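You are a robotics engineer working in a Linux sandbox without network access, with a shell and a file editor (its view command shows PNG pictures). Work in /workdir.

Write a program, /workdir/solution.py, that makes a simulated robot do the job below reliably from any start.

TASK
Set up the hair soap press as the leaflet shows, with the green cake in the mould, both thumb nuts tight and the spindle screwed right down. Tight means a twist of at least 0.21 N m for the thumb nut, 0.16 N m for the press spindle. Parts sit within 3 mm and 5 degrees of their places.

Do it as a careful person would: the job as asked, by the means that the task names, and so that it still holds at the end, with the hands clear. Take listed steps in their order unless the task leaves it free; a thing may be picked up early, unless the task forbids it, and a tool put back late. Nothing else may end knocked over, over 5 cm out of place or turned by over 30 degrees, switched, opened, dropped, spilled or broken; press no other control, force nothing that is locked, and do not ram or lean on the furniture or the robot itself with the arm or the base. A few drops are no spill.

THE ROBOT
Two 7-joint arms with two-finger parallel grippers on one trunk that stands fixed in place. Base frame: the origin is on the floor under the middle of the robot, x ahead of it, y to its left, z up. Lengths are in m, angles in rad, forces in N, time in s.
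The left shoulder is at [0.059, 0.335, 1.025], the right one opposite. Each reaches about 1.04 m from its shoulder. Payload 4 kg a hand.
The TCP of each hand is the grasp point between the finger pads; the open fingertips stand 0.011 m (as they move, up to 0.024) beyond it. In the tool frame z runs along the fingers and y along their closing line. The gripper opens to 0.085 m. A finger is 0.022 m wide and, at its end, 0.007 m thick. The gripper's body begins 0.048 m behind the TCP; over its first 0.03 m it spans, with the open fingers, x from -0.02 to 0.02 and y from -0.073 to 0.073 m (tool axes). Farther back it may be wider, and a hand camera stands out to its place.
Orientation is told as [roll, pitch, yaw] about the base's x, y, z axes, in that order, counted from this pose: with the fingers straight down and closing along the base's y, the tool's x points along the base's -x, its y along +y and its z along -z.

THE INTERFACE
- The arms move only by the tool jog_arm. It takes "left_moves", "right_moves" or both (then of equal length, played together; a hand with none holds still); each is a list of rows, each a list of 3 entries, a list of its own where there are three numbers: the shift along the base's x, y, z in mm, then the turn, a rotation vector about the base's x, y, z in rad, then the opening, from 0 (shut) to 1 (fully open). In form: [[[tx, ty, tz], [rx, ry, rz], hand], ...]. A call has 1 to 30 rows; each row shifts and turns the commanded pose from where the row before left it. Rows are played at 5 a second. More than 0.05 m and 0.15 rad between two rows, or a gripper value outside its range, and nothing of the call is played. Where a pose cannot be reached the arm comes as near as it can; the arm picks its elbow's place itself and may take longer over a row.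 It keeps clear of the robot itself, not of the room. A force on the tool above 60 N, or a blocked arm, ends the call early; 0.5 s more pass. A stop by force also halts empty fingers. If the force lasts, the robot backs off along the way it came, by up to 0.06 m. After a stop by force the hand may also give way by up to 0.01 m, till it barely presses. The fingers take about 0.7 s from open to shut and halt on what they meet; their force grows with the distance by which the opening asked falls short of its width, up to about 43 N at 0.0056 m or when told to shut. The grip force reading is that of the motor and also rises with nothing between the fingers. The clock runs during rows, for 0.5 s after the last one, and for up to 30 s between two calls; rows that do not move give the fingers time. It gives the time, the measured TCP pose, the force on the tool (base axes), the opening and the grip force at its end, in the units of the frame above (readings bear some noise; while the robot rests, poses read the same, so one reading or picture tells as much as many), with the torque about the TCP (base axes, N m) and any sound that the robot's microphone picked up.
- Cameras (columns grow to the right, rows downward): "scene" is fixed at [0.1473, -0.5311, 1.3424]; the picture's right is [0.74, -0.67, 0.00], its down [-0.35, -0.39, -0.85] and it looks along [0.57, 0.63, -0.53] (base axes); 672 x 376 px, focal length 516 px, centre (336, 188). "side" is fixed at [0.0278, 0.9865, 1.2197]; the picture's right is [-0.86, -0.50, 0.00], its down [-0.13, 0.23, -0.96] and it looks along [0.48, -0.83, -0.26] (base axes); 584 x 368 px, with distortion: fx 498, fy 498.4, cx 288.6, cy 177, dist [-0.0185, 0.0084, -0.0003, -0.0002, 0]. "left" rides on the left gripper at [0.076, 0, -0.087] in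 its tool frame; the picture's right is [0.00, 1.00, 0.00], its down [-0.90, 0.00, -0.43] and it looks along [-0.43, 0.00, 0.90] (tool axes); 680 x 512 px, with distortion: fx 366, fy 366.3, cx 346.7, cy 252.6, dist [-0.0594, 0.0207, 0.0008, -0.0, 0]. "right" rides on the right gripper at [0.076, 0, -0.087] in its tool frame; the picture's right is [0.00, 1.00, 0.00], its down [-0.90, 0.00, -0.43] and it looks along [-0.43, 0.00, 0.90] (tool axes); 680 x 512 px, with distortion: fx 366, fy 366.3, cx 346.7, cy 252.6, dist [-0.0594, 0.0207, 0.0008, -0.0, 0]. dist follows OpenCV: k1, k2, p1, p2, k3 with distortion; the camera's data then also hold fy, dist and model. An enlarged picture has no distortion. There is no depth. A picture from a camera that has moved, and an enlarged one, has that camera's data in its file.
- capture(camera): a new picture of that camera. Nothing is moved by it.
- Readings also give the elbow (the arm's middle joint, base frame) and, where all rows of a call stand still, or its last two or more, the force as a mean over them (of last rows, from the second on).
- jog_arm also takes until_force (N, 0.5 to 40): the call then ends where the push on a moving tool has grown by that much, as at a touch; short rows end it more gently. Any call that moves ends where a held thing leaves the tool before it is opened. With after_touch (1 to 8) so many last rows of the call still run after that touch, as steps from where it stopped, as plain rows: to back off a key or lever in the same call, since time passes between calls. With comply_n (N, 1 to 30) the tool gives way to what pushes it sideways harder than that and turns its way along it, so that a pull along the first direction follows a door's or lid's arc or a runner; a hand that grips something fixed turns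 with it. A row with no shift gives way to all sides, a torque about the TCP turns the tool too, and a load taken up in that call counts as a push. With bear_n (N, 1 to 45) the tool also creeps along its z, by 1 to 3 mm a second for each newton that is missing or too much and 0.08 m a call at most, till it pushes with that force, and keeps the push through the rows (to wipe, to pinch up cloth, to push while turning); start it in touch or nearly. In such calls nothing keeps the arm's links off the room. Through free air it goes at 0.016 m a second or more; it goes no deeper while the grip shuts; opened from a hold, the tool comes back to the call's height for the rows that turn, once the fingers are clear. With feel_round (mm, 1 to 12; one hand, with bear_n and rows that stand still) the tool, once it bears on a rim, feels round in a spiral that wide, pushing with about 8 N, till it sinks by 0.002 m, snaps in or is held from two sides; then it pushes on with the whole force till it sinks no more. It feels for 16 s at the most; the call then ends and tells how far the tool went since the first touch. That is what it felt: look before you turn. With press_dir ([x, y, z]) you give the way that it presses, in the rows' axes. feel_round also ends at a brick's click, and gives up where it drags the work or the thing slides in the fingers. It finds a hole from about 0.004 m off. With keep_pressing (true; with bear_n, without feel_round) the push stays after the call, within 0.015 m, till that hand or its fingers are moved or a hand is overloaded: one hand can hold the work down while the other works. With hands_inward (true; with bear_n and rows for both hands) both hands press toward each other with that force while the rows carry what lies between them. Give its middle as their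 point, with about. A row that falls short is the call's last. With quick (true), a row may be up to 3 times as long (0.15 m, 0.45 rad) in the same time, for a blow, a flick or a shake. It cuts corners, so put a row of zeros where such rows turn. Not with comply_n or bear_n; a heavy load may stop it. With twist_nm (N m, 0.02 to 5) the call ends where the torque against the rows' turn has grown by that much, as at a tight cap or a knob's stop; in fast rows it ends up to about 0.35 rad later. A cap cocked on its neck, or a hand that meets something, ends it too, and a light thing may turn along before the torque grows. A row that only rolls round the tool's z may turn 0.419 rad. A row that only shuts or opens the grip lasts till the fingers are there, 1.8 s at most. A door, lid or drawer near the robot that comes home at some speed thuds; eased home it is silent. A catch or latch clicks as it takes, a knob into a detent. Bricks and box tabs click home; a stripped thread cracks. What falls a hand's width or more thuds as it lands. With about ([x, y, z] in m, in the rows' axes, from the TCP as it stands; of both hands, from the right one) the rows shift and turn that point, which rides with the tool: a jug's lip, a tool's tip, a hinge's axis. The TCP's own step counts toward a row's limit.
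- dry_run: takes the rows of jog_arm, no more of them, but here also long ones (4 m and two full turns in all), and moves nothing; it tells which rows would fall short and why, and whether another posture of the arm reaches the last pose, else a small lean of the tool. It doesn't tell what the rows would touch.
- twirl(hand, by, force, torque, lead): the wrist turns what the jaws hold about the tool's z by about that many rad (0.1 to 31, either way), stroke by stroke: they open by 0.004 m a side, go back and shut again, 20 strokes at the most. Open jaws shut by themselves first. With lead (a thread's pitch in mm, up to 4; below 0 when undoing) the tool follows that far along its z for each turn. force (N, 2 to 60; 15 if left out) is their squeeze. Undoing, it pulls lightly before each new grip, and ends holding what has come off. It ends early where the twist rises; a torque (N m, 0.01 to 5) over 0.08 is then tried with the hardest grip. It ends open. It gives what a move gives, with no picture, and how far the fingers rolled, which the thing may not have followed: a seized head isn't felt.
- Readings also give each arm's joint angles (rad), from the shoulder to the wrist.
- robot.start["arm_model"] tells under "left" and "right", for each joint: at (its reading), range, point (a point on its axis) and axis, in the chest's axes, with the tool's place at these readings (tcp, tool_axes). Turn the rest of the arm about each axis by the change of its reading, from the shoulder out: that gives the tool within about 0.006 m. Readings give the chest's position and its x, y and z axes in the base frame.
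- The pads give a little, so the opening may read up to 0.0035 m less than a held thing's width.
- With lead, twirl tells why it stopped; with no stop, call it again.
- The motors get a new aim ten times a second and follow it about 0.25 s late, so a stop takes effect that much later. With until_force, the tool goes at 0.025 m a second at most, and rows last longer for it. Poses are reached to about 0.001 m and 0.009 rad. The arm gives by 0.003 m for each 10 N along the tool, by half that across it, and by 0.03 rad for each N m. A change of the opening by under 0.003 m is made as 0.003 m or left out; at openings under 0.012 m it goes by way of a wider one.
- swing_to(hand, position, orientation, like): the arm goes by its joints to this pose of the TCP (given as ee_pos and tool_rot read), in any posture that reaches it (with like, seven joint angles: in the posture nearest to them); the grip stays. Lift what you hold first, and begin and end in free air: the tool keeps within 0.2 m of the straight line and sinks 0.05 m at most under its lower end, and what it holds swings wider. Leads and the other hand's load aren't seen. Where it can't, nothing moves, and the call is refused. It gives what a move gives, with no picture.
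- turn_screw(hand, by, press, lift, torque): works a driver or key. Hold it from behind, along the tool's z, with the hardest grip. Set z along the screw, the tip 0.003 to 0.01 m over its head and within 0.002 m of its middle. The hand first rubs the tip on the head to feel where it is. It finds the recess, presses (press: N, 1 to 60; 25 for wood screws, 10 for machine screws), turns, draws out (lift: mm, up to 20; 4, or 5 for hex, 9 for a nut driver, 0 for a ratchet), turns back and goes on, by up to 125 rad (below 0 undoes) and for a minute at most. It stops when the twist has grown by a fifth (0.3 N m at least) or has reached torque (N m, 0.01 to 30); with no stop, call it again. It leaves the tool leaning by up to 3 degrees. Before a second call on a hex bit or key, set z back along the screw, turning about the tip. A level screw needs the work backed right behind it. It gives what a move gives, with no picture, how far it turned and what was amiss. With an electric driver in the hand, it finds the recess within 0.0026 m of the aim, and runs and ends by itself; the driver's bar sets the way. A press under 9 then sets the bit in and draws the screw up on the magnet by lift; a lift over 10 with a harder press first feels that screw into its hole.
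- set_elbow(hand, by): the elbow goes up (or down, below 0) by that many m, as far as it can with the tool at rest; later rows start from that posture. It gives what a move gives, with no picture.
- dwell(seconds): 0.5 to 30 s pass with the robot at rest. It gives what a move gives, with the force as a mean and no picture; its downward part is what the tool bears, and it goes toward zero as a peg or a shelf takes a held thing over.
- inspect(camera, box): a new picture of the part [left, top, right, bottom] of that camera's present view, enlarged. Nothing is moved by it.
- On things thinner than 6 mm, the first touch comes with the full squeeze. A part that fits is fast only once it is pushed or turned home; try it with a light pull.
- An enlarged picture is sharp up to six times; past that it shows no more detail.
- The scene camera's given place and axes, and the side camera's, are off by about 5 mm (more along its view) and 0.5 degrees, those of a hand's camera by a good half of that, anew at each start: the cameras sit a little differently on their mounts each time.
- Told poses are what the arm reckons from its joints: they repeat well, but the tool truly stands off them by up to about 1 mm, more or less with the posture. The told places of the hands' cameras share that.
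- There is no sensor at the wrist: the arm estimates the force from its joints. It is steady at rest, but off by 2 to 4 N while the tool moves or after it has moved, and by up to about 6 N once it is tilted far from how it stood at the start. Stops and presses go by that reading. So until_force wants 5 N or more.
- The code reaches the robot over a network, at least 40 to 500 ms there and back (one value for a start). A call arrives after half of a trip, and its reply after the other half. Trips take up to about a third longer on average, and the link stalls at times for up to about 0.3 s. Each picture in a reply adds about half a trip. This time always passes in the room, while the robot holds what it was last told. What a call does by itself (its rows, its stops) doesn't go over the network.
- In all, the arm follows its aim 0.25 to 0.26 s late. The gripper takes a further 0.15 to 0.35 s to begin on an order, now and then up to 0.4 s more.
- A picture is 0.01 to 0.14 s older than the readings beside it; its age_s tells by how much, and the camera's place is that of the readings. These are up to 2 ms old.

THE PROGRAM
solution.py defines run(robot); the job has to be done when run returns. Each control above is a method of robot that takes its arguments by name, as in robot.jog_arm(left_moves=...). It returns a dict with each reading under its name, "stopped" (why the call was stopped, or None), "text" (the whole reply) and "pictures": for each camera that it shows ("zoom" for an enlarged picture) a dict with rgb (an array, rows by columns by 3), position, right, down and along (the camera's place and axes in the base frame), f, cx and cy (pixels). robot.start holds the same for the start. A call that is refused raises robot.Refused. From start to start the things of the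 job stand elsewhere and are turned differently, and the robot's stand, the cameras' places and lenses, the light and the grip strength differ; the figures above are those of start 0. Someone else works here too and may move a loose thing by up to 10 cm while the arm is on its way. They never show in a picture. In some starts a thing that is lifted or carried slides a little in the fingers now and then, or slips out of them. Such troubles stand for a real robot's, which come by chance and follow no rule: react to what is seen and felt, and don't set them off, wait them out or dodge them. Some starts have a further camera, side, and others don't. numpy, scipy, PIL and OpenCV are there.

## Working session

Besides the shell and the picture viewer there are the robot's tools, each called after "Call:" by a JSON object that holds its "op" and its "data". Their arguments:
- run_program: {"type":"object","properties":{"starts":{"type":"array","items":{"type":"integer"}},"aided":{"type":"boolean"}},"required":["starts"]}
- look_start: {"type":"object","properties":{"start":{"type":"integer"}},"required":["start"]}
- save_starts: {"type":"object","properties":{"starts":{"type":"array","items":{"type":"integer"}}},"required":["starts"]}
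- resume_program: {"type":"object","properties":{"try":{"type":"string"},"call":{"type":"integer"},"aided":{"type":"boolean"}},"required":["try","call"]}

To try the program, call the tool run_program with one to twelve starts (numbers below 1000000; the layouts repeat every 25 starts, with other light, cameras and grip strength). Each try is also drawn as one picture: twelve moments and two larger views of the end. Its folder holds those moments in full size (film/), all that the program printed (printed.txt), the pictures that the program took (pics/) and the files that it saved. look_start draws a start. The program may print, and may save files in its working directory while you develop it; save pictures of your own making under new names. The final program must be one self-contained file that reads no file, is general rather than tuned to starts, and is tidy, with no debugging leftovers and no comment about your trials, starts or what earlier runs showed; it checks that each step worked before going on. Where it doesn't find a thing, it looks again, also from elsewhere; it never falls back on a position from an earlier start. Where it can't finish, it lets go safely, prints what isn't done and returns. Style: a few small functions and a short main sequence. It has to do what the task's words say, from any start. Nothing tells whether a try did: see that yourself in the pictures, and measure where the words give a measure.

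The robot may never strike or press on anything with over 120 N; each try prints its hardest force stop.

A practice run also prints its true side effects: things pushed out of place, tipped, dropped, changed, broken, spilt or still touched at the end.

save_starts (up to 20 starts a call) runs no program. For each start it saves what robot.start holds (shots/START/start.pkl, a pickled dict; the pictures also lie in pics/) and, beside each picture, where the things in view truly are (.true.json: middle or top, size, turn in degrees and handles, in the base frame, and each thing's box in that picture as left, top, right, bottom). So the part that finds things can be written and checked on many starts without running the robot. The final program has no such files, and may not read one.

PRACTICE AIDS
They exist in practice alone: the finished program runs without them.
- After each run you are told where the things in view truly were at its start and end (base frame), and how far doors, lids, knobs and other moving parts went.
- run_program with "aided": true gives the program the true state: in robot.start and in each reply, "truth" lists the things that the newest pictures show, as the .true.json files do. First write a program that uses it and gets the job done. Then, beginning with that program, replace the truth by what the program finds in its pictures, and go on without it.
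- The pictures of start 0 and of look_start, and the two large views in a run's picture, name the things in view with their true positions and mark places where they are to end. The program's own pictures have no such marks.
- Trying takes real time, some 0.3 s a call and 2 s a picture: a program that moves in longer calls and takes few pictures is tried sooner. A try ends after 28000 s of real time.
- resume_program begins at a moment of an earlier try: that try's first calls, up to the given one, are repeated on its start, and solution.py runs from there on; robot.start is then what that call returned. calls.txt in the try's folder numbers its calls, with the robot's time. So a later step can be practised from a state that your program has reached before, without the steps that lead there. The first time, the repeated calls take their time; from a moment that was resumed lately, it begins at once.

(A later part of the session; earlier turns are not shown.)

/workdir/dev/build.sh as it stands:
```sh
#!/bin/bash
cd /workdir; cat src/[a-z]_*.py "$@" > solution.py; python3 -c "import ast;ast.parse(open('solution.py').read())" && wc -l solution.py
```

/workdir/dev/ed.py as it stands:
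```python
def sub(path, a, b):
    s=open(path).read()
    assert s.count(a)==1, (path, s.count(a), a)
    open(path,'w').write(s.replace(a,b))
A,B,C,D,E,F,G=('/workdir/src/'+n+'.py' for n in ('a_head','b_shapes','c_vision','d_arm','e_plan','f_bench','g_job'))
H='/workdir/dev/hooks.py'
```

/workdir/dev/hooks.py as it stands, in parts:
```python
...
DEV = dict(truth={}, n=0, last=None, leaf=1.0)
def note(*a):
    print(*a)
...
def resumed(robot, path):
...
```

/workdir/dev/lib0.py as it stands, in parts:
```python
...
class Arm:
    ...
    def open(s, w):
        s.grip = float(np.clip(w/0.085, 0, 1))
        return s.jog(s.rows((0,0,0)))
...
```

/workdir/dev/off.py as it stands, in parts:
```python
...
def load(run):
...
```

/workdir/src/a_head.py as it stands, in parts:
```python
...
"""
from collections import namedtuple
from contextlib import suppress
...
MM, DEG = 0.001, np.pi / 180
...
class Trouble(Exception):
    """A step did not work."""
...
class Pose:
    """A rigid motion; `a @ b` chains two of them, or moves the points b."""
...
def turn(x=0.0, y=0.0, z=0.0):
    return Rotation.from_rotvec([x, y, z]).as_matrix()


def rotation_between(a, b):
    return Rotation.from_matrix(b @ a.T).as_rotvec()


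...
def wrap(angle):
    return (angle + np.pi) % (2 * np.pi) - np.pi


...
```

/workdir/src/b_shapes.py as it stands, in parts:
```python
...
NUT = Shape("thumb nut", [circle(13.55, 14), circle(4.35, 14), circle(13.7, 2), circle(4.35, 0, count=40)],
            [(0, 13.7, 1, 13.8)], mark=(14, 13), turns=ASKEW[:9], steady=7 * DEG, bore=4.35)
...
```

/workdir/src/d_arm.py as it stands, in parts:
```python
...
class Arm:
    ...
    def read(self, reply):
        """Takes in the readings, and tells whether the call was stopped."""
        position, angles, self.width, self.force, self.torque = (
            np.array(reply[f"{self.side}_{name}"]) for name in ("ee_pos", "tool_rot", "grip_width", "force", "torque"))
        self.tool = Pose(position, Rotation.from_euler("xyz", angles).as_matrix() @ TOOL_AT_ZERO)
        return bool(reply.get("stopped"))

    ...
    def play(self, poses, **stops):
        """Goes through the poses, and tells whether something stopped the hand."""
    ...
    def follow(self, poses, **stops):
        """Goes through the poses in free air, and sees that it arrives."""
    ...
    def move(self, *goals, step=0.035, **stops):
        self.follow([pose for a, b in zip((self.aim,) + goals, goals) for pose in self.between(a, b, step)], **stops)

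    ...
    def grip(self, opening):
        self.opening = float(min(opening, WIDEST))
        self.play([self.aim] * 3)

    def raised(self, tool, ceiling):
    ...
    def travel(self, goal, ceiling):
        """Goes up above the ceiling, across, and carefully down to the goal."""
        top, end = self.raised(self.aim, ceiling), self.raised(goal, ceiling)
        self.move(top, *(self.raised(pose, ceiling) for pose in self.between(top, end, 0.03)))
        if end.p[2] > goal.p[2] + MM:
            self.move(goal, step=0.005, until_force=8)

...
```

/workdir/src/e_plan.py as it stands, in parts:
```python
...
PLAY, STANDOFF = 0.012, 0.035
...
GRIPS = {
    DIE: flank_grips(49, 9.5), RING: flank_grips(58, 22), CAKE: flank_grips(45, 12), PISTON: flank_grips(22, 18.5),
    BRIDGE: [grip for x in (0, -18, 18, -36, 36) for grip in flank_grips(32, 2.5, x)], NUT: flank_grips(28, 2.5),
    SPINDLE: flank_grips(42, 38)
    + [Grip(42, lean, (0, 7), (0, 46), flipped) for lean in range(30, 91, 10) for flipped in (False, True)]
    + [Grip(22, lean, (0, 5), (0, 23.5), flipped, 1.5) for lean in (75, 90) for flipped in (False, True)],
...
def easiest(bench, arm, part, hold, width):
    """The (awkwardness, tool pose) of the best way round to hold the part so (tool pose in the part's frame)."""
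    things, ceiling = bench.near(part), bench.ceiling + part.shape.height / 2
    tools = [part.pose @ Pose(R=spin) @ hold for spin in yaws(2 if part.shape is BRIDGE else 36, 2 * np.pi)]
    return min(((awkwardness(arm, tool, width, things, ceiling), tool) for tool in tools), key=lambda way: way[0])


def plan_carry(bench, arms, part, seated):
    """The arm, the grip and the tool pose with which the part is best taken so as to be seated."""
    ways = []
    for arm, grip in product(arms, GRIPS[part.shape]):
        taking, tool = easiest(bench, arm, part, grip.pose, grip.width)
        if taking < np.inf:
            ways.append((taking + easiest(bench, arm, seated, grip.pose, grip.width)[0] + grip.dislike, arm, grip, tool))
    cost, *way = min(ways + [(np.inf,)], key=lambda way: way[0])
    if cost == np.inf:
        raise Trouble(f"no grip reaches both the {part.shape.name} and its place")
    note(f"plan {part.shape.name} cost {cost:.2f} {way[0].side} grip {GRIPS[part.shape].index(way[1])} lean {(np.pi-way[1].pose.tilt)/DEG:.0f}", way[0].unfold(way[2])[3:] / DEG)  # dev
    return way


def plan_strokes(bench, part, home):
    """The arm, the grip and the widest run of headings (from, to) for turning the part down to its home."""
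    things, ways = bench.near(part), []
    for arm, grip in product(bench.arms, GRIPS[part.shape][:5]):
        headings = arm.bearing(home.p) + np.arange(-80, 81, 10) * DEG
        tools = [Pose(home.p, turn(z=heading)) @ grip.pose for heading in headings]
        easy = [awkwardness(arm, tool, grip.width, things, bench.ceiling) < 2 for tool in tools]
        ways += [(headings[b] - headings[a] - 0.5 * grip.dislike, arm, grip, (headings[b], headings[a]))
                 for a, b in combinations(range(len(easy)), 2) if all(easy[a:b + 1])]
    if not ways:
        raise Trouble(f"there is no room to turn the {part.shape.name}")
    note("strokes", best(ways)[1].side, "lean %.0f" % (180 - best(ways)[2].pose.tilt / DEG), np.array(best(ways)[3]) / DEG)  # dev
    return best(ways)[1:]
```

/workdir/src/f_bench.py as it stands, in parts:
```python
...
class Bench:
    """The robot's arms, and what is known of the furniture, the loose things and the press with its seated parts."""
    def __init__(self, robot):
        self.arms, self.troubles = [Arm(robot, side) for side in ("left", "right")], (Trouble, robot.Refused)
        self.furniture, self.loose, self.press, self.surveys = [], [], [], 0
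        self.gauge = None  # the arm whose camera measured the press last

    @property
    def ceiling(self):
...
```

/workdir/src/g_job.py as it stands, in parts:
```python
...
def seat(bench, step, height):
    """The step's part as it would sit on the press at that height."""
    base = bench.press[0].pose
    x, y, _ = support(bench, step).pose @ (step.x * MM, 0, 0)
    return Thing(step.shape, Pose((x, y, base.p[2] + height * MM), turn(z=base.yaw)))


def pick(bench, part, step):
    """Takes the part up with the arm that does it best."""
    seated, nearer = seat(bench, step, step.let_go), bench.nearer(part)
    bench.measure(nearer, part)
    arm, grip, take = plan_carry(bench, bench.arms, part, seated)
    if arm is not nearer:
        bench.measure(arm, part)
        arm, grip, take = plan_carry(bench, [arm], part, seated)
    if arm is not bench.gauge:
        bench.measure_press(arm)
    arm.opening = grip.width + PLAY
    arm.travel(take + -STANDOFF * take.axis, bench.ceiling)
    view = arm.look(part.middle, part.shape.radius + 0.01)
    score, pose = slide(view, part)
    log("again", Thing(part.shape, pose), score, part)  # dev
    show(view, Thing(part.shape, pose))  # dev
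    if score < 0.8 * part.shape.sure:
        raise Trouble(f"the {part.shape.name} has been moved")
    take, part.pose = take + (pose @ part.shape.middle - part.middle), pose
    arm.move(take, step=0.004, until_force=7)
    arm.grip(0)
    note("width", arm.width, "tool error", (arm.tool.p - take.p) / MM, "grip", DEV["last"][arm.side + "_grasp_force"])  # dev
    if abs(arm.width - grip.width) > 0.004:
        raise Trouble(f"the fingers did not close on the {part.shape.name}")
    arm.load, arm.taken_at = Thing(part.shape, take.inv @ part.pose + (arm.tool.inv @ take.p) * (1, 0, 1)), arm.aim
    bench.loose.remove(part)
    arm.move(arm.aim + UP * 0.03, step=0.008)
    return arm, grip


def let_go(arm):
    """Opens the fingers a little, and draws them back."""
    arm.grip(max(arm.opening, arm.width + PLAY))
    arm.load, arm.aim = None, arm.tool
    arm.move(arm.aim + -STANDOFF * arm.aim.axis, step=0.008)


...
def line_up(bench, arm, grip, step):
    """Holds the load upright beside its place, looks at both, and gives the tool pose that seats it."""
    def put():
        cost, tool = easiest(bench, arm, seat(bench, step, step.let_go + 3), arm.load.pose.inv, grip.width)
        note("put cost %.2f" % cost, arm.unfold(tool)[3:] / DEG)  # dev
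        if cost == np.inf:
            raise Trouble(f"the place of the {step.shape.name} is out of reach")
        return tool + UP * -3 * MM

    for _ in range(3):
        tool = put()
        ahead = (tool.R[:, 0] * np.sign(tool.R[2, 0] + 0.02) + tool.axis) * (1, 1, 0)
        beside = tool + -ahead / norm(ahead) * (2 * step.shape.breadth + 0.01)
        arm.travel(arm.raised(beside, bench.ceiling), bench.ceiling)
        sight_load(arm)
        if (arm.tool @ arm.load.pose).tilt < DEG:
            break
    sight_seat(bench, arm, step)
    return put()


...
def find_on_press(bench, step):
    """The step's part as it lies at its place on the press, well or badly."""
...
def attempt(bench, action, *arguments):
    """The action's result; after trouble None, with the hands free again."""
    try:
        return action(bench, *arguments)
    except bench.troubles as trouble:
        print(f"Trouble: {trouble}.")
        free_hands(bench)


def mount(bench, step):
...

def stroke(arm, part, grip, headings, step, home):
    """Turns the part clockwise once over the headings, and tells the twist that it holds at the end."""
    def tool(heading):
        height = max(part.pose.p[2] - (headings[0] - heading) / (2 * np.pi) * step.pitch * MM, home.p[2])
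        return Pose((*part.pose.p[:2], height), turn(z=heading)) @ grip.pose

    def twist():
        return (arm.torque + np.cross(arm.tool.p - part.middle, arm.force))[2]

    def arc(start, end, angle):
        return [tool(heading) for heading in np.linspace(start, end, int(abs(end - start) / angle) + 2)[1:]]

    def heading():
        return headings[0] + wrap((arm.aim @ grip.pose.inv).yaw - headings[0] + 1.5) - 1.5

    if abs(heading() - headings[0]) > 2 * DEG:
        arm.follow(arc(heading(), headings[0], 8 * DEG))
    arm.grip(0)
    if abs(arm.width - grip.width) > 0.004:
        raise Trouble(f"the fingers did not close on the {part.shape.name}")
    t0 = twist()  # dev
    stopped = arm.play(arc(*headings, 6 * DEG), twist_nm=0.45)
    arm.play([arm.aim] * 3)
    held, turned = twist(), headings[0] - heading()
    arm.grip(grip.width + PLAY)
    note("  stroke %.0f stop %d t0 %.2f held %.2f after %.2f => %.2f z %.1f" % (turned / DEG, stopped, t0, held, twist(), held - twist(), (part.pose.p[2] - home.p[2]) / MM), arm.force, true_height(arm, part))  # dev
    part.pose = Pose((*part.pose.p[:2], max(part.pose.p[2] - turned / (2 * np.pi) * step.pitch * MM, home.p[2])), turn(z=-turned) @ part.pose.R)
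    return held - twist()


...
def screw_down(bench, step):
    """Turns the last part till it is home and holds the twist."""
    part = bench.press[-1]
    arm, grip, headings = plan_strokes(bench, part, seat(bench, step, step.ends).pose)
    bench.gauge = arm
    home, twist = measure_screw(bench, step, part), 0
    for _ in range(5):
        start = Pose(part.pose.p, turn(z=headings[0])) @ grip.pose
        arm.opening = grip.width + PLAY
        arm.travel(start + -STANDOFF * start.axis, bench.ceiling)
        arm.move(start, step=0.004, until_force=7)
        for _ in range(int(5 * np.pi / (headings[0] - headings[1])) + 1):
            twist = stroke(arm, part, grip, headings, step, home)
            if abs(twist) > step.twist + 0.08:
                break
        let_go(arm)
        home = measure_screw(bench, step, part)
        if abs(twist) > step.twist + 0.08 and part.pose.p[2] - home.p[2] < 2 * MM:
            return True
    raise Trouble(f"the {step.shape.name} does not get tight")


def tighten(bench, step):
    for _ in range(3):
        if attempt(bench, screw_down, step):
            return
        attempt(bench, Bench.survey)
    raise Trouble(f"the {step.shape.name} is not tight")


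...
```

```bash
cd /workdir; grep -v "joints" runs/028_start3/printed.txt | awk '/checkpoint 6/,0' | cut -c1-130 | head -60; grep -c joints runs/028_start3/printed.txt runs/028_start8/printed.txt; grep "checkpoint" runs/028_start?/printed.txt
```

```text
=== checkpoint 6 calls 171 time 421.9 real 248 cpu 87
measure thumb nut 0.80 [ 657 -187  760] tilt 0.0 err [ 0.5 -0.2 -0.7] tilt 0
  neighbour parts stand 0.82 [ 725 -160  765] tilt 0.0 err [ 1.2  0.1 -1.1] tilt 0
plan thumb nut cost 0.48 right grip 2 lean 24 [  5.66 -23.32  -0.21]
base press base 0.47 [707  20 808] tilt 0.0 err [1.5 0.1 0.3] tilt 0 rel [ 0.6 -0.5  0.9] yaw -0.03
again thumb nut 0.85 [ 657 -188  760] tilt 0.0 err [ 0.5 -0.7 -0.7] tilt 0 rel [-0.1  0.5  0. ] yaw 0.00
width 0.0276 tool error [-0.7   0.19 -0.41] grip 25.7
put cost 0.00 [ 11.7  -20.95  -4.  ]
load load 0.73 shift [ 0.37  0.03 -1.08] tilt [-0.24  0.11 -0.11] width 0.0276  TRUE [-0.5  -0.38 -1.72] tilt 0 vs 0.3
near press base 0.88 [707  20 808] tilt 0.0 err [0.8 0.3 0.3] tilt 0 rel [ 0.2  0.7 -0. ] yaw -0.03
put cost 0.00 [ 12.13 -20.59  -3.37]
PUT 6 False [ 0.28 -0.09  0.13] [-0.5 -1.6  1.5]
base press base 0.47 [708  20 808] tilt 0.0 err [1.8 0.1 0.1] tilt 0 rel [-0.2 -1.  -0.3] yaw -0.01
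ON PRESS thumb nut 0.71 [708  90 867] tilt 0.0 err [ 1.4  0.5 -0.1] tilt 0 rel [ 70.4   0.4 105.6] yaw -0.34
=== checkpoint 7t calls 199 time 485.8 real 283 cpu 94
strokes left lean 0 [  59.43 -100.57]
base press base 0.54 [707  19 807] tilt 0.0 err [ 0.8 -0.7 -0.8] tilt 0 rel [-0.8  1.  -0.9] yaw -0.03
ON PRESS thumb nut 0.76 [707  90 867] tilt 0.0 err [ 0.4 -0.5  0.2] tilt 0 rel [ 70.2   0.5 106.8] yaw 1.33
  stroke 160 stop 0 t0 0.03 held 0.13 after 0.17 => -0.04 z 7.8 [-0.3 -0.9  0.4] 
  stroke 160 stop 0 t0 0.01 held -0.06 after -0.03 => -0.03 z 7.3 [-0.1 -0.5 -0.7] 
  stroke 160 stop 0 t0 0.02 held -0.03 after -0.08 => 0.05 z 6.7 [ 2.1  0.5 -0.3] 
  stroke 160 stop 0 t0 0.00 held -0.04 after -0.03 => -0.01 z 6.1 [ 0.9 -0.2  0.2] 
  stroke 160 stop 0 t0 0.09 held 0.11 after 0.12 => -0.01 z 5.6 [ 0.  -0.2 -2.2] 
  stroke 160 stop 0 t0 -0.08 held -0.06 after -0.05 => -0.01 z 5.0 [-0.4 -0.1  0.2] 
base press base 0.56 [707  20 808] tilt 0.0 err [ 0.1 -0.5 -0.4] tilt 0 rel [ 0.2 -0.3  0.5] yaw -0.01
ON PRESS thumb nut 0.74 [708  90 864] tilt 0.0 err [-0.3 -0.3 -0.1] tilt 0 rel [ 70.1   0.5 103.1] yaw -0.12
  stroke 160 stop 0 t0 -0.15 held 0.07 after 0.01 => 0.06 z 4.1 [ 0.3  1.  -0.9] 
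  stroke 160 stop 0 t0 -0.00 held 0.03 after 0.10 => -0.07 z 3.5 [ 1.2 -0.1  0. ] 
  stroke 160 stop 0 t0 0.04 held 0.09 after 0.10 => -0.01 z 3.0 [ 1.1  0.  -0.8] 
  stroke 160 stop 0 t0 0.04 held 0.11 after 0.06 => 0.05 z 2.4 [0.  0.3 0.1] 
  stroke 160 stop 0 t0 -0.04 held 0.13 after 0.07 => 0.06 z 1.9 [-0.5  0.6 -0.2] 
  stroke 160 stop 0 t0 0.14 held 0.03 after 0.05 => -0.02 z 1.3 [-0.3 -1.   0. ] 
base press base 0.55 [707  20 808] tilt 0.0 err [ 0.2 -0.5 -0.5] tilt 0 rel [-0.  -0.1 -0.1] yaw 0.01
ON PRESS thumb nut 0.70 [708  90 860] tilt 0.0 err [ 0.  -0.5 -0.9] tilt 0 rel [70.   0.3 99.4] yaw -0.14
  stroke 160 stop 0 t0 0.15 held -0.06 after -0.06 => -0.00 z 0.4 [1.3 0.5 1.2] 
   [stop 288] stopped in row 27 (left hand): the torque grew by the amount asked; the commanded pose is now the measured one
  stroke 159 stop 1 t0 -0.01 held -0.01 after 0.06 => -0.07 z 0.0 [-0.1 -0.4  0.1] 
  stroke 160 stop 0 t0 -0.06 held 0.01 after -0.10 => 0.11 z 0.0 [ 0.1 -0.7  0.5] 
   [stop 298] stopped in row 26 (left hand): the torque grew by the amount asked; the commanded pose is now the measured one
  stroke 143 stop 1 t0 -0.03 held 0.08 after 0.06 => 0.02 z 0.0 [ 0.4  0.6 -0.6] 
  stroke 160 stop 0 t0 0.11 held 0.00 after -0.10 => 0.10 z 0.0 [-0.2 -0.3  0. ] 
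  stroke 160 stop 0 t0 -0.06 held 0.09 after 0.06 => 0.03 z 0.0 [ 1.   0.6 -0.2] 
base press base 0.55 [708  19 808] tilt 0.0 err [ 0.6 -0.6 -0.4] tilt 0 rel [-0.1 -0.4  0.1] yaw -0.17
ON PRESS thumb nut 0.70 [708  90 860] tilt 0.0 err [ 0.4 -0.4 -0.4] tilt 0 rel [70.3  0.5 98.7] yaw -0.03
  stroke 160 stop 0 t0 0.07 held 0.05 after 0.01 => 0.04 z 0.0 [0.3 1.7 0. ] 
  stroke 160 stop 0 t0 0.04 held 0.20 after 0.12 => 0.08 z 0.0 [-1.2  1.1  1. ] 
  stroke 160 stop 0 t0 0.08 held -0.16 after -0.02 => -0.14 z 0.0 [ 1.3 -0.1 -0.2] 
  stroke 160 stop 0 t0 -0.10 held 0.11 after 0.11 => 0.00 z 0.0 [ 0.5 -0.4  0.1] 
  stroke 160 stop 0 t0 -0.14 held 0.11 after 0.09 => 0.02 z 0.0 [ 1.1 -1.7 -1. ] 
  stroke 160 stop 0 t0 0.04 held 0.03 after 0.00 => 0.03 z 0.0 [ 0.6 -0.8 -1.2] 
base press base 0.56 [708  20 808] tilt 0.0 err [ 0.5 -0.3 -0.2] tilt 0 rel [0.3 0.1 0.1] yaw 0.01
ON PRESS thumb nut 0.71 [709  90 859] tilt 0.0 err [ 0.7 -0.2 -1.1] tilt 0 rel [70.1  0.1 97.9] yaw -0.43
  stroke 160 stop 0 t0 -0.03 held 0.08 after 0.13 => -0.05 z 0.0 [1.5 0.3 0. ] 
  stroke 160 stop 0 t0 -0.07 held 0.06 after -0.02 => 0.08 z 0.0 [ 0.7  1.6 -0.1] 
   [stop 367] stopped in row 15 (left hand): the torque grew by the amount asked; the commanded pose is now the measured one
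  stroke 83 stop 1 t0 -0.16 held 0.05 after 0.02 => 0.03 z 0.0 [ 0.8  0.9 -1. ] 
  stroke 160 stop 0 t0 0.03 held -0.01 after 0.02 => -0.03 z 0.0 [ 1.4  0.8 -0.7] 
   [stop 377] stopped in row 15 (left hand): the torque grew by the amount asked; the commanded pose is now the measured one
  stroke 78 stop 1 t0 -0.12 held 0.05 after 0.04 => 0.01 z 0.0 [0.  0.7 0.2] 
  stroke 160 stop 0 t0 0.05 held -0.04 after -0.06 => 0.02 z 0.0 [ 1.7 -1.  -0.3] 
runs/028_start3/printed.txt:0
runs/028_start8/printed.txt:52
runs/028_start3/printed.txt:=== checkpoint 1 calls 20 time 38.5 real 48 cpu 33
runs/028_start3/printed.txt:=== checkpoint 2 calls 48 time 128.8 real 82 cpu 38
runs/028_start3/printed.txt:=== checkpoint 3 calls 70 time 176.5 real 108 cpu 41
runs/028_start3/printed.txt:=== checkpoint 4 calls 127 time 325.0 real 199 cpu 81
runs/028_start3/printed.txt:=== checkpoint 5 calls 149 time 373.4 real 223 cpu 84
runs/028_start3/printed.txt:=== checkpoint 6 calls 171 time 421.9 real 248 cpu 87
runs/028_start3/printed.txt:=== checkpoint 7t calls 199 time 485.8 real 283 cpu 94
runs/028_start3/printed.txt:=== checkpoint 7 calls 821 time 2571.2 real 1482 cpu 184
runs/028_start8/printed.txt:=== checkpoint 1 calls 20 time 37.9 real 47 cpu 33
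runs/028_start8/printed.txt:=== checkpoint 2 calls 56 time 143.1 real 91 cpu 40
runs/028_start8/printed.txt:=== checkpoint 3 calls 84 time 203.0 real 123 cpu 43
runs/028_start8/printed.txt:=== checkpoint 4 calls 106 time 248.3 real 147 cpu 47
runs/028_start8/printed.txt:=== checkpoint 5 calls 128 time 294.0 real 170 cpu 50
runs/028_start8/printed.txt:=== checkpoint 6 calls 191 time 453.2 real 262 cpu 82
runs/028_start8/printed.txt:=== checkpoint 7t calls 213 time 498.5 real 289 cpu 88
runs/028_start8/printed.txt:=== checkpoint 7 calls 542 time 1338.6 real 781 cpu 120
runs/028_start8/printed.txt:=== checkpoint 8t calls 564 time 1384.3 real 810 cpu 127
runs/028_start8/printed.txt:=== checkpoint 8 calls 823 time 2129.0 real 1249 cpu 158
runs/028_start8/printed.txt:=== checkpoint 9t calls 845 time 2185.4 real 1286 cpu 175
runs/028_start8/printed.txt:=== checkpoint 9 calls 980 time 2593.0 real 1522 cpu 200
```

```bash
cd /workdir; grep -il "twirl\|rolled" runs/*/printed.txt | head; grep -ih "rolled\|twirl" runs/*/printed.txt | cut -c1-400 | head -12; sed -n 262,300p runs/028_start3/calls.txt | tr '\n' ';'; echo; grep -n "Trouble" runs/028_start?/printed.txt | head -20; python3 - <<'X'
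import pickle
*v,t=pickle.load(open(sorted(__import__('glob').glob('/workdir/runs/028_start3/k*_press.pkl'))[-1],'rb'))
print(t['thumb nut'])
X
```

```text
runs/014_start8/printed.txt
['fingers rolled: 15.708', 'strokes: 6'] [(0.857, -78.0)] [ 0.65 -0.07  0.89] 819.1
['fingers rolled: 15.708', 'strokes: 6'] [(0.854, 102.0)] [ 0.65 -0.07  0.88] 893.5
262 687.8 s jog_arm;263 689.6 s jog_arm;264 694.8 s jog_arm;265 696.8 s jog_arm;266 703.1 s jog_arm;267 704.5 s jog_arm;268 706.3 s jog_arm;269 711.5 s jog_arm;270 713.3 s jog_arm;271 719.5 s jog_arm;272 720.9 s jog_arm;273 722.7 s jog_arm;274 724.6 s jog_arm;275 726.6 s jog_arm;276 730.8 s jog_arm;277 731.2 s inspect;278 734.5 s jog_arm;279 734.9 s inspect;280 739.8 s jog_arm;281 742.6 s jog_arm;282 744.4 s jog_arm;283 750.6 s jog_arm;284 752.0 s jog_arm;285 753.8 s jog_arm;286 759.0 s jog_arm;287 761.0 s jog_arm;288 769.5 s jog_arm;289 770.9 s jog_arm;290 772.7 s jog_arm;291 777.7 s jog_arm;292 779.5 s jog_arm;293 790.4 s jog_arm;294 791.9 s jog_arm;295 794.4 s jog_arm;296 799.6 s jog_arm;297 801.5 s jog_arm;298 810.6 s jog_arm;299 812.0 s jog_arm;300 813.8 s jog_arm;
runs/028_start3/printed.txt:44:Trouble: the soap cake has been moved.
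runs/028_start3/printed.txt:47:Trouble: the soap cake is not on the press.
runs/028_start3/printed.txt:157:Trouble: the thumb nut does not get tight.
runs/028_start3/printed.txt:213:Trouble: the thumb nut does not get tight.
runs/028_start3/printed.txt:264:Trouble: the thumb nut does not get tight.
runs/028_start8/printed.txt:75:Trouble: the press bridge has been moved.
runs/028_start8/printed.txt:78:Trouble: the press bridge is not on the press.
runs/028_start8/printed.txt:204:Trouble: the thumb nut does not get tight.
runs/028_start8/printed.txt:303:Trouble: the thumb nut does not get tight.
runs/028_start8/printed.txt:352:Trouble: the right arm fell short.
[{'name': 'thumb nut', 'centre': [0.539, -0.137, 0.761], 'size': [0.028, 0.028, 0.014], 'yaw': 124.0, 'tilt': 0, 'foot_top_z': [0.754, 0.768]}, {'name': 'thumb nut', 'centre': [0.711, 0.09, 0.86], 'size': [0.028, 0.028, 0.014], 'yaw': 49.0, 'tilt': 0, 'foot_top_z': [0.853, 0.867]}]
```

```bash
cd /workdir; cat > dev/r2.py <<'X'

def run(robot):
    bench, robot = resumed(robot, "/workdir/runs/028_start3/state7t.pkl")
    arm = bench.arms[0]; arm.opening = 0.04
    grip = GRIPS[NUT][0]
    P = arm.tool @ grip.pose.inv
    print("start", P.p / MM, P.yaw / DEG, P.tilt / DEG, arm.width)
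    h = [P.yaw]
    def nut():
        t = [t for t in robot.capture(camera="left")["truth"] if t["name"] == "thumb nut" and t["centre"][2] > 0.8]
        return t[0]["yaw"] if t else None
    def twist():
        return (arm.torque + np.cross(arm.tool.p - P.p, arm.force))[2]
    def go(by, row=6, **k):
        n = max(1, int(round(abs(by) / row)))
        s = arm.play([Pose(P.p, turn(z=h[0] + by * DEG * (i + 1) / n)) @ grip.pose for i in range(n)], **k)
        h[0] = (arm.aim @ grip.pose.inv).yaw
        return s
    def lag(): return rotation_between(arm.aim.R, arm.tool.R)[2] / 0.03
    arm.grip(0); print("nut", nut(), "twist %.2f" % twist(), DEV["last"]["left_grasp_force"])
    go(-90); print("90: nut", nut(), "twist %.2f lag %.2f" % (twist(), lag()))
    for i in range(14):
        go(-5, 5); print("h %.0f" % (h[0] / DEG), "twist %.2f lag %.2f" % (twist(), lag()), "nut", nut())
    arm.grip(0.04); print("open twist %.2f lag %.2f" % (twist(), lag()))
    go(160, 8); arm.grip(0); print("nut", nut(), "twist %.2f lag %.2f" % (twist(), lag()))
    for i in range(10):
        go(-4, 4); print("h %.0f" % (h[0] / DEG), "twist %.2f lag %.2f" % (twist(), lag()), "nut", nut())
    for row in (3, 6, 8, 8):
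        go(-24, row); a, b = twist(), lag(); arm.play([arm.aim]); c, d = twist(), lag(); arm.grip(0.04)
        print("row", row, "twist %.2f lag %.2f | later %.2f %.2f | open %.2f %.2f" % (a, b, c, d, twist(), lag()), "nut", nut()); arm.grip(0)
    arm.grip(0.04); go(90, 8)
    for tq in (0.22, 0.3, 0.4):
        r = robot.twirl(hand="left", by=2.0, force=15, torque=tq, lead=1.25); print(r["text"][:1500] if tq == 0.22 else [l for l in r["text"].split("\n") if "left_" not in l and "right_" not in l]); arm.read(r); print("nut", nut())
X
dev/build.sh dev/hooks.py dev/r2.py
```

```text
1238 solution.py
```

Call:
{"op": "resume_program", "data": {"try": "028_start3", "call": 286, "aided": true}}

```text
start 3: the program ran to its end; ended at 898 s after 84 calls; force stops 0; side effects: none; picture: runs/029_start3/film.png
truly, at the start (base frame, m): press base middle [0.706, 0.02, 0.808], turned -91.0 degrees; flower die middle [0.565, 0.211, 0.763], turned 158.0 degrees; mould ring middle [0.713, 0.175, 0.776], turned -91.0 degrees; soap cake middle [0.647, 0.216, 0.765], turned -2.0 degrees; press piston middle [0.751, 0.276, 0.769], turned -109.0 degrees; press bridge middle [0.548, 0.016, 0.761], turned -85.0 degrees; thumb nut middle [0.539, -0.137, 0.761], turned 124.0 degrees; thumb nut middle [0.657, -0.187, 0.761], turned 72.0 degrees; press spindle middle [0.747, -0.258, 0.759], turned -75.0 degrees; shampoo bar middle [0.638, -0.29, 0.755], turned -94.0 degrees; parts stand middle [0.724, -0.16, 0.766], turned -91.0 degrees; green mailer left inner wall middle [0.658, -0.401, 0.746], turned to 0.0 degrees (shut 90.0, open 0.0); hair oil carton middle [0.758, -0.291, 0.756], turned -84.0 degrees; green mailer left wall top middle [0.658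, -0.435, 0.746], turned to 0.0 degrees (shut 90.0, open 0.0); green mailer left front ear middle [0.572, -0.48, 0.746], turned to -0.0 degrees (shut 90.0, open 0.0); green mailer left outer wall middle [0.658, -0.47, 0.746], turned to -0.0 degrees (shut 90.0, open 0.0)
truly, at the end (base frame, m): press base middle [0.707, 0.02, 0.808], turned -91.0 degrees; flower die middle [0.707, 0.019, 0.772], turned 131.0 degrees; mould ring middle [0.707, 0.019, 0.793], turned -120.0 degrees; soap cake middle [0.707, 0.018, 0.792], turned -2.0 degrees; press piston middle [0.707, 0.018, 0.819], turned -122.0 degrees; press bridge middle [0.707, 0.02, 0.846], turned -91.0 degrees; thumb nut middle [0.539, -0.137, 0.761], turned 124.0 degrees; thumb nut middle [0.708, 0.09, 0.86], turned 67.0 degrees; press spindle middle [0.747, -0.258, 0.759], turned -75.0 degrees; work board middle [0.772, 0.019, 0.749], turned -91.0 degrees; leaflet middle [0.935, 0.017, 0.887], turned -91.0 degrees; parts stand middle [0.724, -0.16, 0.766], turned -91.0 degrees; green mailer left front ear middle [0.572, -0.48, 0.746], turned to -0.0 degrees (shut 90.0, open 0.0); green mailer front wall middle [0.57, -0.6, 0.746], turned to 0.0 degrees (shut 90.0, open 0.0); green mailer left outer wall middle [0.658, -0.47, 0.746], turned to -0.0 degrees (shut 90.0, open 0.0); green mailer left wall top middle [0.658, -0.435, 0.746], turned to 0.0 degrees (shut 90.0, open 0.0)
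truly, parts that move: green mailer left inner wall turns from 90 (shut) to 0 (open) degrees: 0 at the start, 0 to 0 on the way, 0 at the end; green mailer left wall top turns from 90 (shut) to 0 (open) degrees: 0 at the start, 0 to 0 on the way, 0 at the end; green mailer left front ear turns from 90 (shut) to 0 (open) degrees: -0 at the start, -0 to -0 on the way, -0 at the end; green mailer left outer wall turns from 90 (shut) to 0 (open) degrees: -0 at the start, -0 to -0 on the way, -0 at the end; green mailer front wall turns from 90 (shut) to 0 (open) degrees: 0 at the start, 0 to 0 on the way, 0 at the end; green mailer left back ear turns from 90 (shut) to 0 (open) degrees: 0 at the start, 0 to 0 on the way, 0 at the end
 25.8
90: nut 81.0 twist 0.06 lag 0.22
h -36 twist 0.21 lag 0.40 nut 77.0
h -41 twist 0.09 lag 0.27 nut 76.0
h -46 twist 0.14 lag 0.21 nut 76.0
h -51 twist 0.21 lag 0.39 nut 74.0
h -56 twist 0.25 lag 0.33 nut 72.0
h -61 twist 0.16 lag 0.34 nut 72.0
h -66 twist 0.04 lag 0.28 nut 72.0
h -71 twist -0.01 lag 0.02 nut 72.0
h -76 twist 0.01 lag 0.27 nut 72.0
h -81 twist 0.12 lag 0.34 nut 71.0
h -86 twist 0.18 lag 0.45 nut 71.0
h -91 twist 0.07 lag 0.23 nut 71.0
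h -96 twist 0.06 lag 0.27 nut 71.0
h -101 twist 0.14 lag 0.38 nut 71.0
open twist 0.09 lag 0.04
nut 71.0 twist -0.05 lag 0.03
h 55 twist 0.29 lag 0.29 nut 71.0
h 51 twist 0.24 lag 0.29 nut 70.0
h 47 twist 0.27 lag 0.28 nut 70.0
h 43 twist 0.19 lag 0.24 nut 70.0
h 39 twist 0.18 lag 0.20 nut 70.0
h 35 twist 0.24 lag 0.23 nut 70.0
h 31 twist 0.31 lag 0.39 nut 70.0
h 27 twist 0.23 lag 0.35 nut 69.0
h 23 twist 0.16 lag 0.34 nut 69.0
h 19 twist 0.08 lag 0.34 nut 69.0
row 3 twist 0.22 lag 0.16 | later 0.03 0.09 | open 0.09 0.06 nut 69.0
row 6 twist -0.13 lag -0.01 | later -0.17 -0.01 | open -0.05 -0.01 nut 69.0
row 8 twist 0.04 lag 0.29 | later -0.03 0.22 | open -0.11 0.15 nut 69.0
row 8 twist -0.03 lag 0.15 | later -0.03 0.15 | open -0.11 0.15 nut 69.0
   [stop 79] the twist at the wrist rose to the torque asked for
time: 860.9
left_ee_pos: [0.7084, 0.0894, 0.879]
left_tool_rot: [0.0, -0.002, 2.908]
left_force: [0.0, -0.8, 0.4]
left_mean force: [-0.09, -0.87, 0.41]
left_torque: [0.17, -0.05, 0.09]
left_grip_width: 0.042
left_grasp_force: 0.1
left_joint angles: [0.487, 1.138, 0.6, 0.532, -0.539, 1.553, 0.038]
left_elbow: [0.4019, 0.1561, 1.1979]
right_ee_pos: [0.5197, -0.5001, 1.0299]
right_tool_rot: [0.002, -0.002, 2.791]
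right_force: [0.7, -1.5, -0.3]
right_mean force: [0.7, -1.49, -0.26]
right_torque: [0.36, 0.11, 0.09]
right_grip_width: 0.0851
right_grasp_force: 0.0
right_joint angles: [-0.546, 0.473, -0.311, 1.318, 0.143, 1.375, -0.112]
right_elbow: [0.2192, -0.433, 1.4]
chest position: [-0.0, -0.0, 1.0248]
chest axes: [[1.0, 0.0, 0.0], [0.0, 1.0, 0.0], [0.0, 0.0, 1.0]]
fingers rolled: 0.192
strokes: 2
stopped: the twist at the wrist rose to the torque asked for
nut 68.0
['time: 871.6', 'chest position: [-0.0, -0.0, 1.0248]', 'chest axes: [[1.0, 0.0, 0.0], [0.0, 1.0, 0.0], [0.0, 0.0, 1.0]]', 'fingers rolled: 2.007', 'strokes: 2']
nut 68.0
['time: 897.5', 'chest position: [-0.0, -0.0, 1.0248]', 'chest axes: [[1.0, 0.0, 0.0], [0.0, 1.0, 0.0], [0.0, 0.0, 1.0]]', 'fingers rolled: 2.007', 'strokes: 3']
nut 67.0
```

```bash
cd /workdir; head -3 runs/029_start3/printed.txt; sed -n 336,385p runs/028_start8/printed.txt | cut -c1-200; grep -h "^width" runs/0*/printed.txt | awk '{print $NF}' | cut -d. -f1 | sort -n | uniq -c | tr '\n' ';'
```

```text
start [708.41  89.63 852.94] 59.220496786422466 0.28647889756544054 0.0401
nut 170.0 twist -0.01 25.8
90: nut 81.0 twist 0.06 lag 0.22
PUT 6 True [ 0.23 -0.1  -1.68] [-0.3  0.7  2. ]
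base press base 0.36 [719 -65 808] tilt 0.0 err [ 0.  -0.8  0.4] tilt 0 rel [ 0.3 -0.2 -0.2] yaw -0.39
ON PRESS press spindle 0.56 [719 -65 872] tilt 0.0 err [-0.1 -0.3 -0.5] tilt 0 rel [-0.2 -0.4 89.9] yaw 9.95
=== checkpoint 9t calls 845 time 2185.4 real 1286 cpu 175
TRUE {'base': [[0.0, 0.0, 0.0, 0]], 'die': [[0.0, -1.0, -36.0, 0]], 'ring': [[0.0, -1.0, -15.0, 0]], 'cake': [[0.0, 0.0, -16.0, 0]], 'piston': [[0.0, -1.0, 11.0, 0]], 'bridge': [[0.0, -1.0, 38.0, 0]],
strokes right lean 48 [102.05 -57.95]
base press base 0.40 [719 -65 808] tilt 0.0 err [-0.1 -0.7  0.1] tilt 0 rel [-0.1  0.1 -0.3] yaw 0.33
ON PRESS press spindle 0.55 [718 -64 873] tilt 2.9 err [-0.6  0.9  0.5] tilt 0 rel [-0.8  2.  91.3] yaw 9.99
  stroke 160 stop 0 t0 0.10 held -0.05 after 0.04 => -0.09 z 9.7 [ 1.  -0.8 -0.3] 
  stroke 160 stop 0 t0 -0.00 held 0.07 after 0.17 => -0.10 z 8.8 [-0.9 -0.5 -0.2] 
  stroke 160 stop 0 t0 0.10 held 0.07 after -0.04 => 0.11 z 8.0 [ 0.1  0.  -0.5] 
  stroke 160 stop 0 t0 0.04 held 0.28 after 0.02 => 0.26 z 7.1 [-0.1 -0.6 -0.6] 
base press base 0.35 [718 -65 809] tilt 0.0 err [-0.6 -1.1  0.5] tilt 0 rel [-0.5 -0.4  0.5] yaw -0.38
ON PRESS press spindle 0.54 [718 -66 869] tilt 0.0 err [-0.5 -0.6  0.1] tilt 0 rel [ 0.  -0.4 87.4] yaw 29.57
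   [878 jog_arm] right hand out of reach, approached as far as the arm can: row 11 (row 11: joint 7 at its end (1 is at the shoulder); short by 0.003 m and 0.087 rad)
   [878 joints right] [-0.15  1.42 -2.02  1.01 -1.55 -1.62  3.06] elbow [0.469, -0.4069, 1.092]
Trouble: the right arm fell short.
   [879 joints right] [-0.15  1.42 -2.02  1.01 -1.56 -1.62  3.06] elbow [0.469, -0.4062, 1.0919]
   [880 joints right] [-0.15  1.42 -2.02  1.01 -1.56 -1.62  3.06] elbow [0.469, -0.4062, 1.0919]
   [881 jog_arm] right hand out of reach, approached as far as the arm can: row 5 (row 5: joint 7 at its end (1 is at the shoulder); short by 0.008 m and 0.0 rad)
   [881 joints right] [-0.16  1.4  -2.06  1.01 -1.56 -1.67  3.06] elbow [0.4651, -0.4121, 1.1041]
   [885 jog_arm] right hand out of reach, approached as far as the arm can: row 1 (row 1: joint 7 at its end (1 is at the shoulder); short by 0.016 m and 0.0 rad)
   [885 joints right] [-0.16  1.38 -2.06  0.99 -1.57 -1.68  3.06] elbow [0.4641, -0.41, 1.1112]
survey press base 0.23 [719 -64 806] tilt 0.0 err [ 0.2 -0.5 -1.7] tilt 0
survey parts stand 0.82 [ 727 -259  766] tilt 0.0 err [ 0.1 -1.9  0. ] tilt 0
survey shampoo bar 0.76 [ 639 -392  753] tilt 0.0 err [ 1.4 -1.7 -2.2] tilt 0
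survey hair oil carton 0.68 [ 759 -386  755] tilt 0.0 err [ 0.8 -0.7 -0.7] tilt 0
strokes right lean 36 [102.08 -57.92]
base press base 0.46 [719 -65 808] tilt 0.0 err [ 0.1 -0.9 -0.4] tilt 0 rel [-0.2 -0.4  1.4] yaw -0.04
ON PRESS press spindle 0.61 [719 -65 868] tilt 0.0 err [ 0.1 -0.1 -0.9] tilt 0 rel [ 0.  -0.3 87.2] yaw 29.58
  stroke 160 stop 0 t0 0.13 held -0.08 after -0.15 => 0.07 z 5.7 [ 2.1 -1.1 -0.7] 
  stroke 160 stop 0 t0 -0.06 held 0.09 after 0.13 => -0.04 z 4.8 [ 0.9 -2.6 -0.7] 
  stroke 160 stop 0 t0 0.13 held 0.24 after -0.02 => 0.26 z 4.0 [ 0.4 -0.9 -1.1] 
base press base 0.47 [719 -65 807] tilt 0.0 err [ 0.4 -0.9 -0.5] tilt 0 rel [ 0.4 -0.1 -0.1] yaw -0.03
ON PRESS press spindle 0.62 [719 -65 866] tilt 0.0 err [ 0.2 -0.3 -0.8] tilt 0 rel [-0.2 -0.4 85.5] yaw 30.00
   [927 joints right] [ 0.83  1.24  0.93  0.51 -0.24  1.5  -1.46] elbow [0.336, -0.041, 1.157]
   [928 joints right] [ 0.83  1.24  0.92  0.51 -0.24  1.5  -1.46] elbow [0.336, -0.041, 1.157]
   [929 joints right] [ 0.83  1.24  0.93  0.51 -0.23  1.5  -1.46] elbow [0.336, -0.0401, 1.1552]
  stroke 160 stop 0 t0 0.12 held 0.05 after -0.05 => 0.10 z 4.0 [ 0.4 -0.5 -1.5] 
   [932 joints right] [ 0.83  1.24  0.94  0.51 -0.25  1.5  -1.46] elbow [0.3359, -0.04, 1.1551]
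   [933 joints right] [ 0.83  1.24  0.94  0.51 -0.25  1.5  -1.46] elbow [0.3359, -0.04, 1.1551]
   [934 joints right] [ 0.83  1.24  0.94  0.52 -0.25  1.5  -1.46] elbow [0.335, -0.0399, 1.156]
  stroke 160 stop 0 t0 -0.10 held 0.08 after 0.11 => -0.03 z 3.1 [ 0.1 -1.5 -1.6] 
   [937 joints right] [ 0.83  1.24  0.92  0.51 -0.24  1.5  -1.47] elbow [0.3358, -0.0412, 1.156]
   [938 joints right] [ 0.83  1.24  0.92  0.51 -0.24  1.5  -1.47] elbow [0.3358, -0.0412, 1.156]
   [939 joints right] [ 0.83  1.24  0.92  0.52 -0.23  1.5  -1.47] elbow [0.3359, -0.04, 1.1561]
  stroke 160 stop 0 t0 -0.15 held 0.18 after 0.12 => 0.06 z 2.2 [-0.2 -0.4  0.1] 
   [942 joints right] [ 0.83  1.25  0.94  0.52 -0.25  1.49 -1.46] elbow [0.335, -0.039, 1.1541]
   [943 joints right] [ 0.83  1.25  0.94  0.52 -0.25  1.49 -1.46] elbow [0.335, -0.039, 1.1541]
   [944 joints right] [ 0.83  1.25  0.94  0.51 -0.25  1.5  -1.46] elbow [0.335, -0.039, 1.1541]
      5 -0;     11 0;      2 ];      1 1;      8 25;      3 26;     13 38;      2 39;      7 42;
```

```bash
cd /workdir/dev; python3 - <<'X'
from ed import *
s=open(G).read()
a,b=s.index("def stroke("),s.index("def tighten(")
s=s[:a]+'''def stroke(arm, part, grip, headings, pitch, home, twist):
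    """Turns the part clockwise over the headings, at most down to its home, and tells whether that twist stopped it."""
    def tool(heading):
        height = max(part.pose.p[2] - (headings[0] - heading) / (2 * np.pi) * pitch * MM, home.p[2])
        return Pose((*home.p[:2], height), turn(z=heading)) @ grip.pose

    def heading():
        return headings[0] + wrap((arm.aim @ grip.pose.inv).yaw - headings[0] + 1.5) - 1.5

    def arc(end):
        return [tool(k) for k in np.linspace(heading(), end, int(abs(end - heading()) / (7.5 * DEG)) + 2)[1:]]

    arm.follow(arc(headings[0]))
    arm.close(grip, part)
    stopped = arm.play(arc(headings[1]), twist_nm=twist)
    note("  stroke %.0f stop %d at %.2f z %.1f" % ((headings[0] - heading()) / DEG, stopped, twist, (part.pose.p[2] - home.p[2]) / MM), arm.force)  # dev
    part.pose = Pose((tool(heading()) @ grip.pose.inv).p)
    arm.grip(grip.width + PLAY)
    return stopped


def measure_screw(bench, step, part):
    """Corrects the height of the part on its thread, and gives its pose when it is home."""
    seen, home = find_on_press(bench, step), seat(bench, step, step.ends).pose
    part.pose = Pose((*home.p[:2], max(home.p[2], (seen.middle - step.shape.middle)[2])))
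    return home


def screw_down(bench, step):
    """Turns the last part till it is home and goes no further, and tries whether it holds the twist."""
    part = bench.press[-1]
    arm, grip, headings = plan_strokes(bench, part, seat(bench, step, step.ends).pose)
    bench.gauge, bench.way = arm, (arm, grip)
    home = measure_screw(bench, step, part)
    start = Pose(part.pose.p, turn(z=headings[0])) @ grip.pose
    arm.opening = grip.width + PLAY
    arm.travel(start + -STANDOFF * start.axis, bench.ceiling)
    arm.move(start, step=0.004, until_force=7)
    turns, stops = (part.pose.p[2] - home.p[2]) / (step.pitch * MM) + 2, 0
    for _ in range(round(2 * np.pi * turns / (headings[0] - headings[1]))):
        stops += stroke(arm, part, grip, headings, step.pitch, home, 2 * step.twist + 0.05)
        if stops == 3:
            break
    tight = all(stroke(arm, part, grip, headings[0] - np.array([0, 50 * DEG]), step.pitch, home, step.twist + 0.03)
                for _ in range(2))
    let_go(arm)
    home = measure_screw(bench, step, part)
    return tight and part.pose.p[2] - home.p[2] < 2.2 * MM


'''+s[b:]
open(G,'w').write(s)
sub(G,"""    for _ in range(3):
        if attempt(bench, screw_down, step):
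            return
        attempt(bench, Bench.survey)
""","""    for _ in range(5):
        tight = attempt(bench, screw_down, step)
        if tight:
            return
        if tight is None:
            attempt(bench, Bench.survey)
""")
sub(G,"""    arm.grip(0)
    note("width", arm.width, "tool error", (arm.tool.p - take.p) / MM, "grip", DEV["last"][arm.side + "_grasp_force"])  # dev
    if abs(arm.width - grip.width) > 0.004:
        raise Trouble(f"the fingers did not close on the {part.shape.name}")
""","""    arm.close(grip, part)
    note("width", arm.width, "tool error", (arm.tool.p - take.p) / MM, "grip", DEV["last"][arm.side + "_grasp_force"])  # dev
""")
sub(G,"""    arm.opening = grip.width + PLAY
    arm.travel(take +""","""    arm.opening, bench.way = grip.width + PLAY, (arm, grip)
    arm.travel(take +""")
sub(G,"""        print(f"Trouble: {trouble}.")
""","""        print(f"Trouble: {trouble}.")
        bench.failures[bench.way] += 1
        bench.way = None
""")
sub(D,"""        self.play([self.aim] * 3)
""","""        self.play([self.aim] * 2)

    def close(self, grip, part):
        self.grip(0)
        if abs(self.width - grip.width) > 0.004:
            raise Trouble(f"the fingers did not close on the {part.shape.name}")
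""")
sub(A,"from collections import namedtuple","from collections import Counter, namedtuple")
sub(F,"""        self.gauge = None  # the arm whose camera measured the press last
""","""        self.gauge = None  # the arm whose camera measured the press last
        self.way, self.failures = None, Counter()  # the (arm, grip) in use, and how often each has failed
""")
sub(E,"""            ways.append((taking + easiest(bench, arm, seated, grip.pose, grip.width)[0] + grip.dislike, arm, grip, tool))
""","""            seating = easiest(bench, arm, seated, grip.pose, grip.width)[0]
            ways.append((taking + seating + grip.dislike + 0.6 * bench.failures[arm, grip], arm, grip, tool))
""")
sub(E,"np.arange(-80, 81, 10)","np.arange(-70, 71, 10)")
sub(E,"""        ways += [(headings[b] - headings[a] - 0.5 * grip.dislike, arm, grip, (headings[b], headings[a]))
                 for a, b in combinations(range(len(easy)), 2) if all(easy[a:b + 1])]""",
"""        dislike = 2 * grip.dislike + 0.6 * bench.failures[arm, grip]
        ways += [(headings[b] - headings[a] - dislike, arm, grip, (headings[b], headings[a]))
                 for a, b in combinations(range(len(easy)), 2) if b - a >= 5 and all(easy[a:b + 1])]""")
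X
cd ..
dev/build.sh dev/hooks.py
cat > dev/sum.sh <<'X'
#!/bin/bash
# short digest of runs
for d in "$@"; do echo "#### $d"; awk '
/^  stroke/ {s=s" "$2($4==1?"!":""); next}
/the torque grew/ {next}
/joints/ {j++; if (j<3) print substr($0,1,130); next}
/^base|^survey|^put cost|neighbour|^calibrated|^measure|^again|^near|^width|^load|^PUT|^ON PRESS/ {if (ENVIRON["V"]) {if (s) print "strokes"s; s=""; print substr($0,1,130)}; next}
{if (s) print "strokes"s; s=""; print substr($0,1,($1=="TRUE"?330:150))}' /workdir/runs/$d/printed.txt; done
X
chmod +x dev/sum.sh
```

```text
1206 solution.py
```

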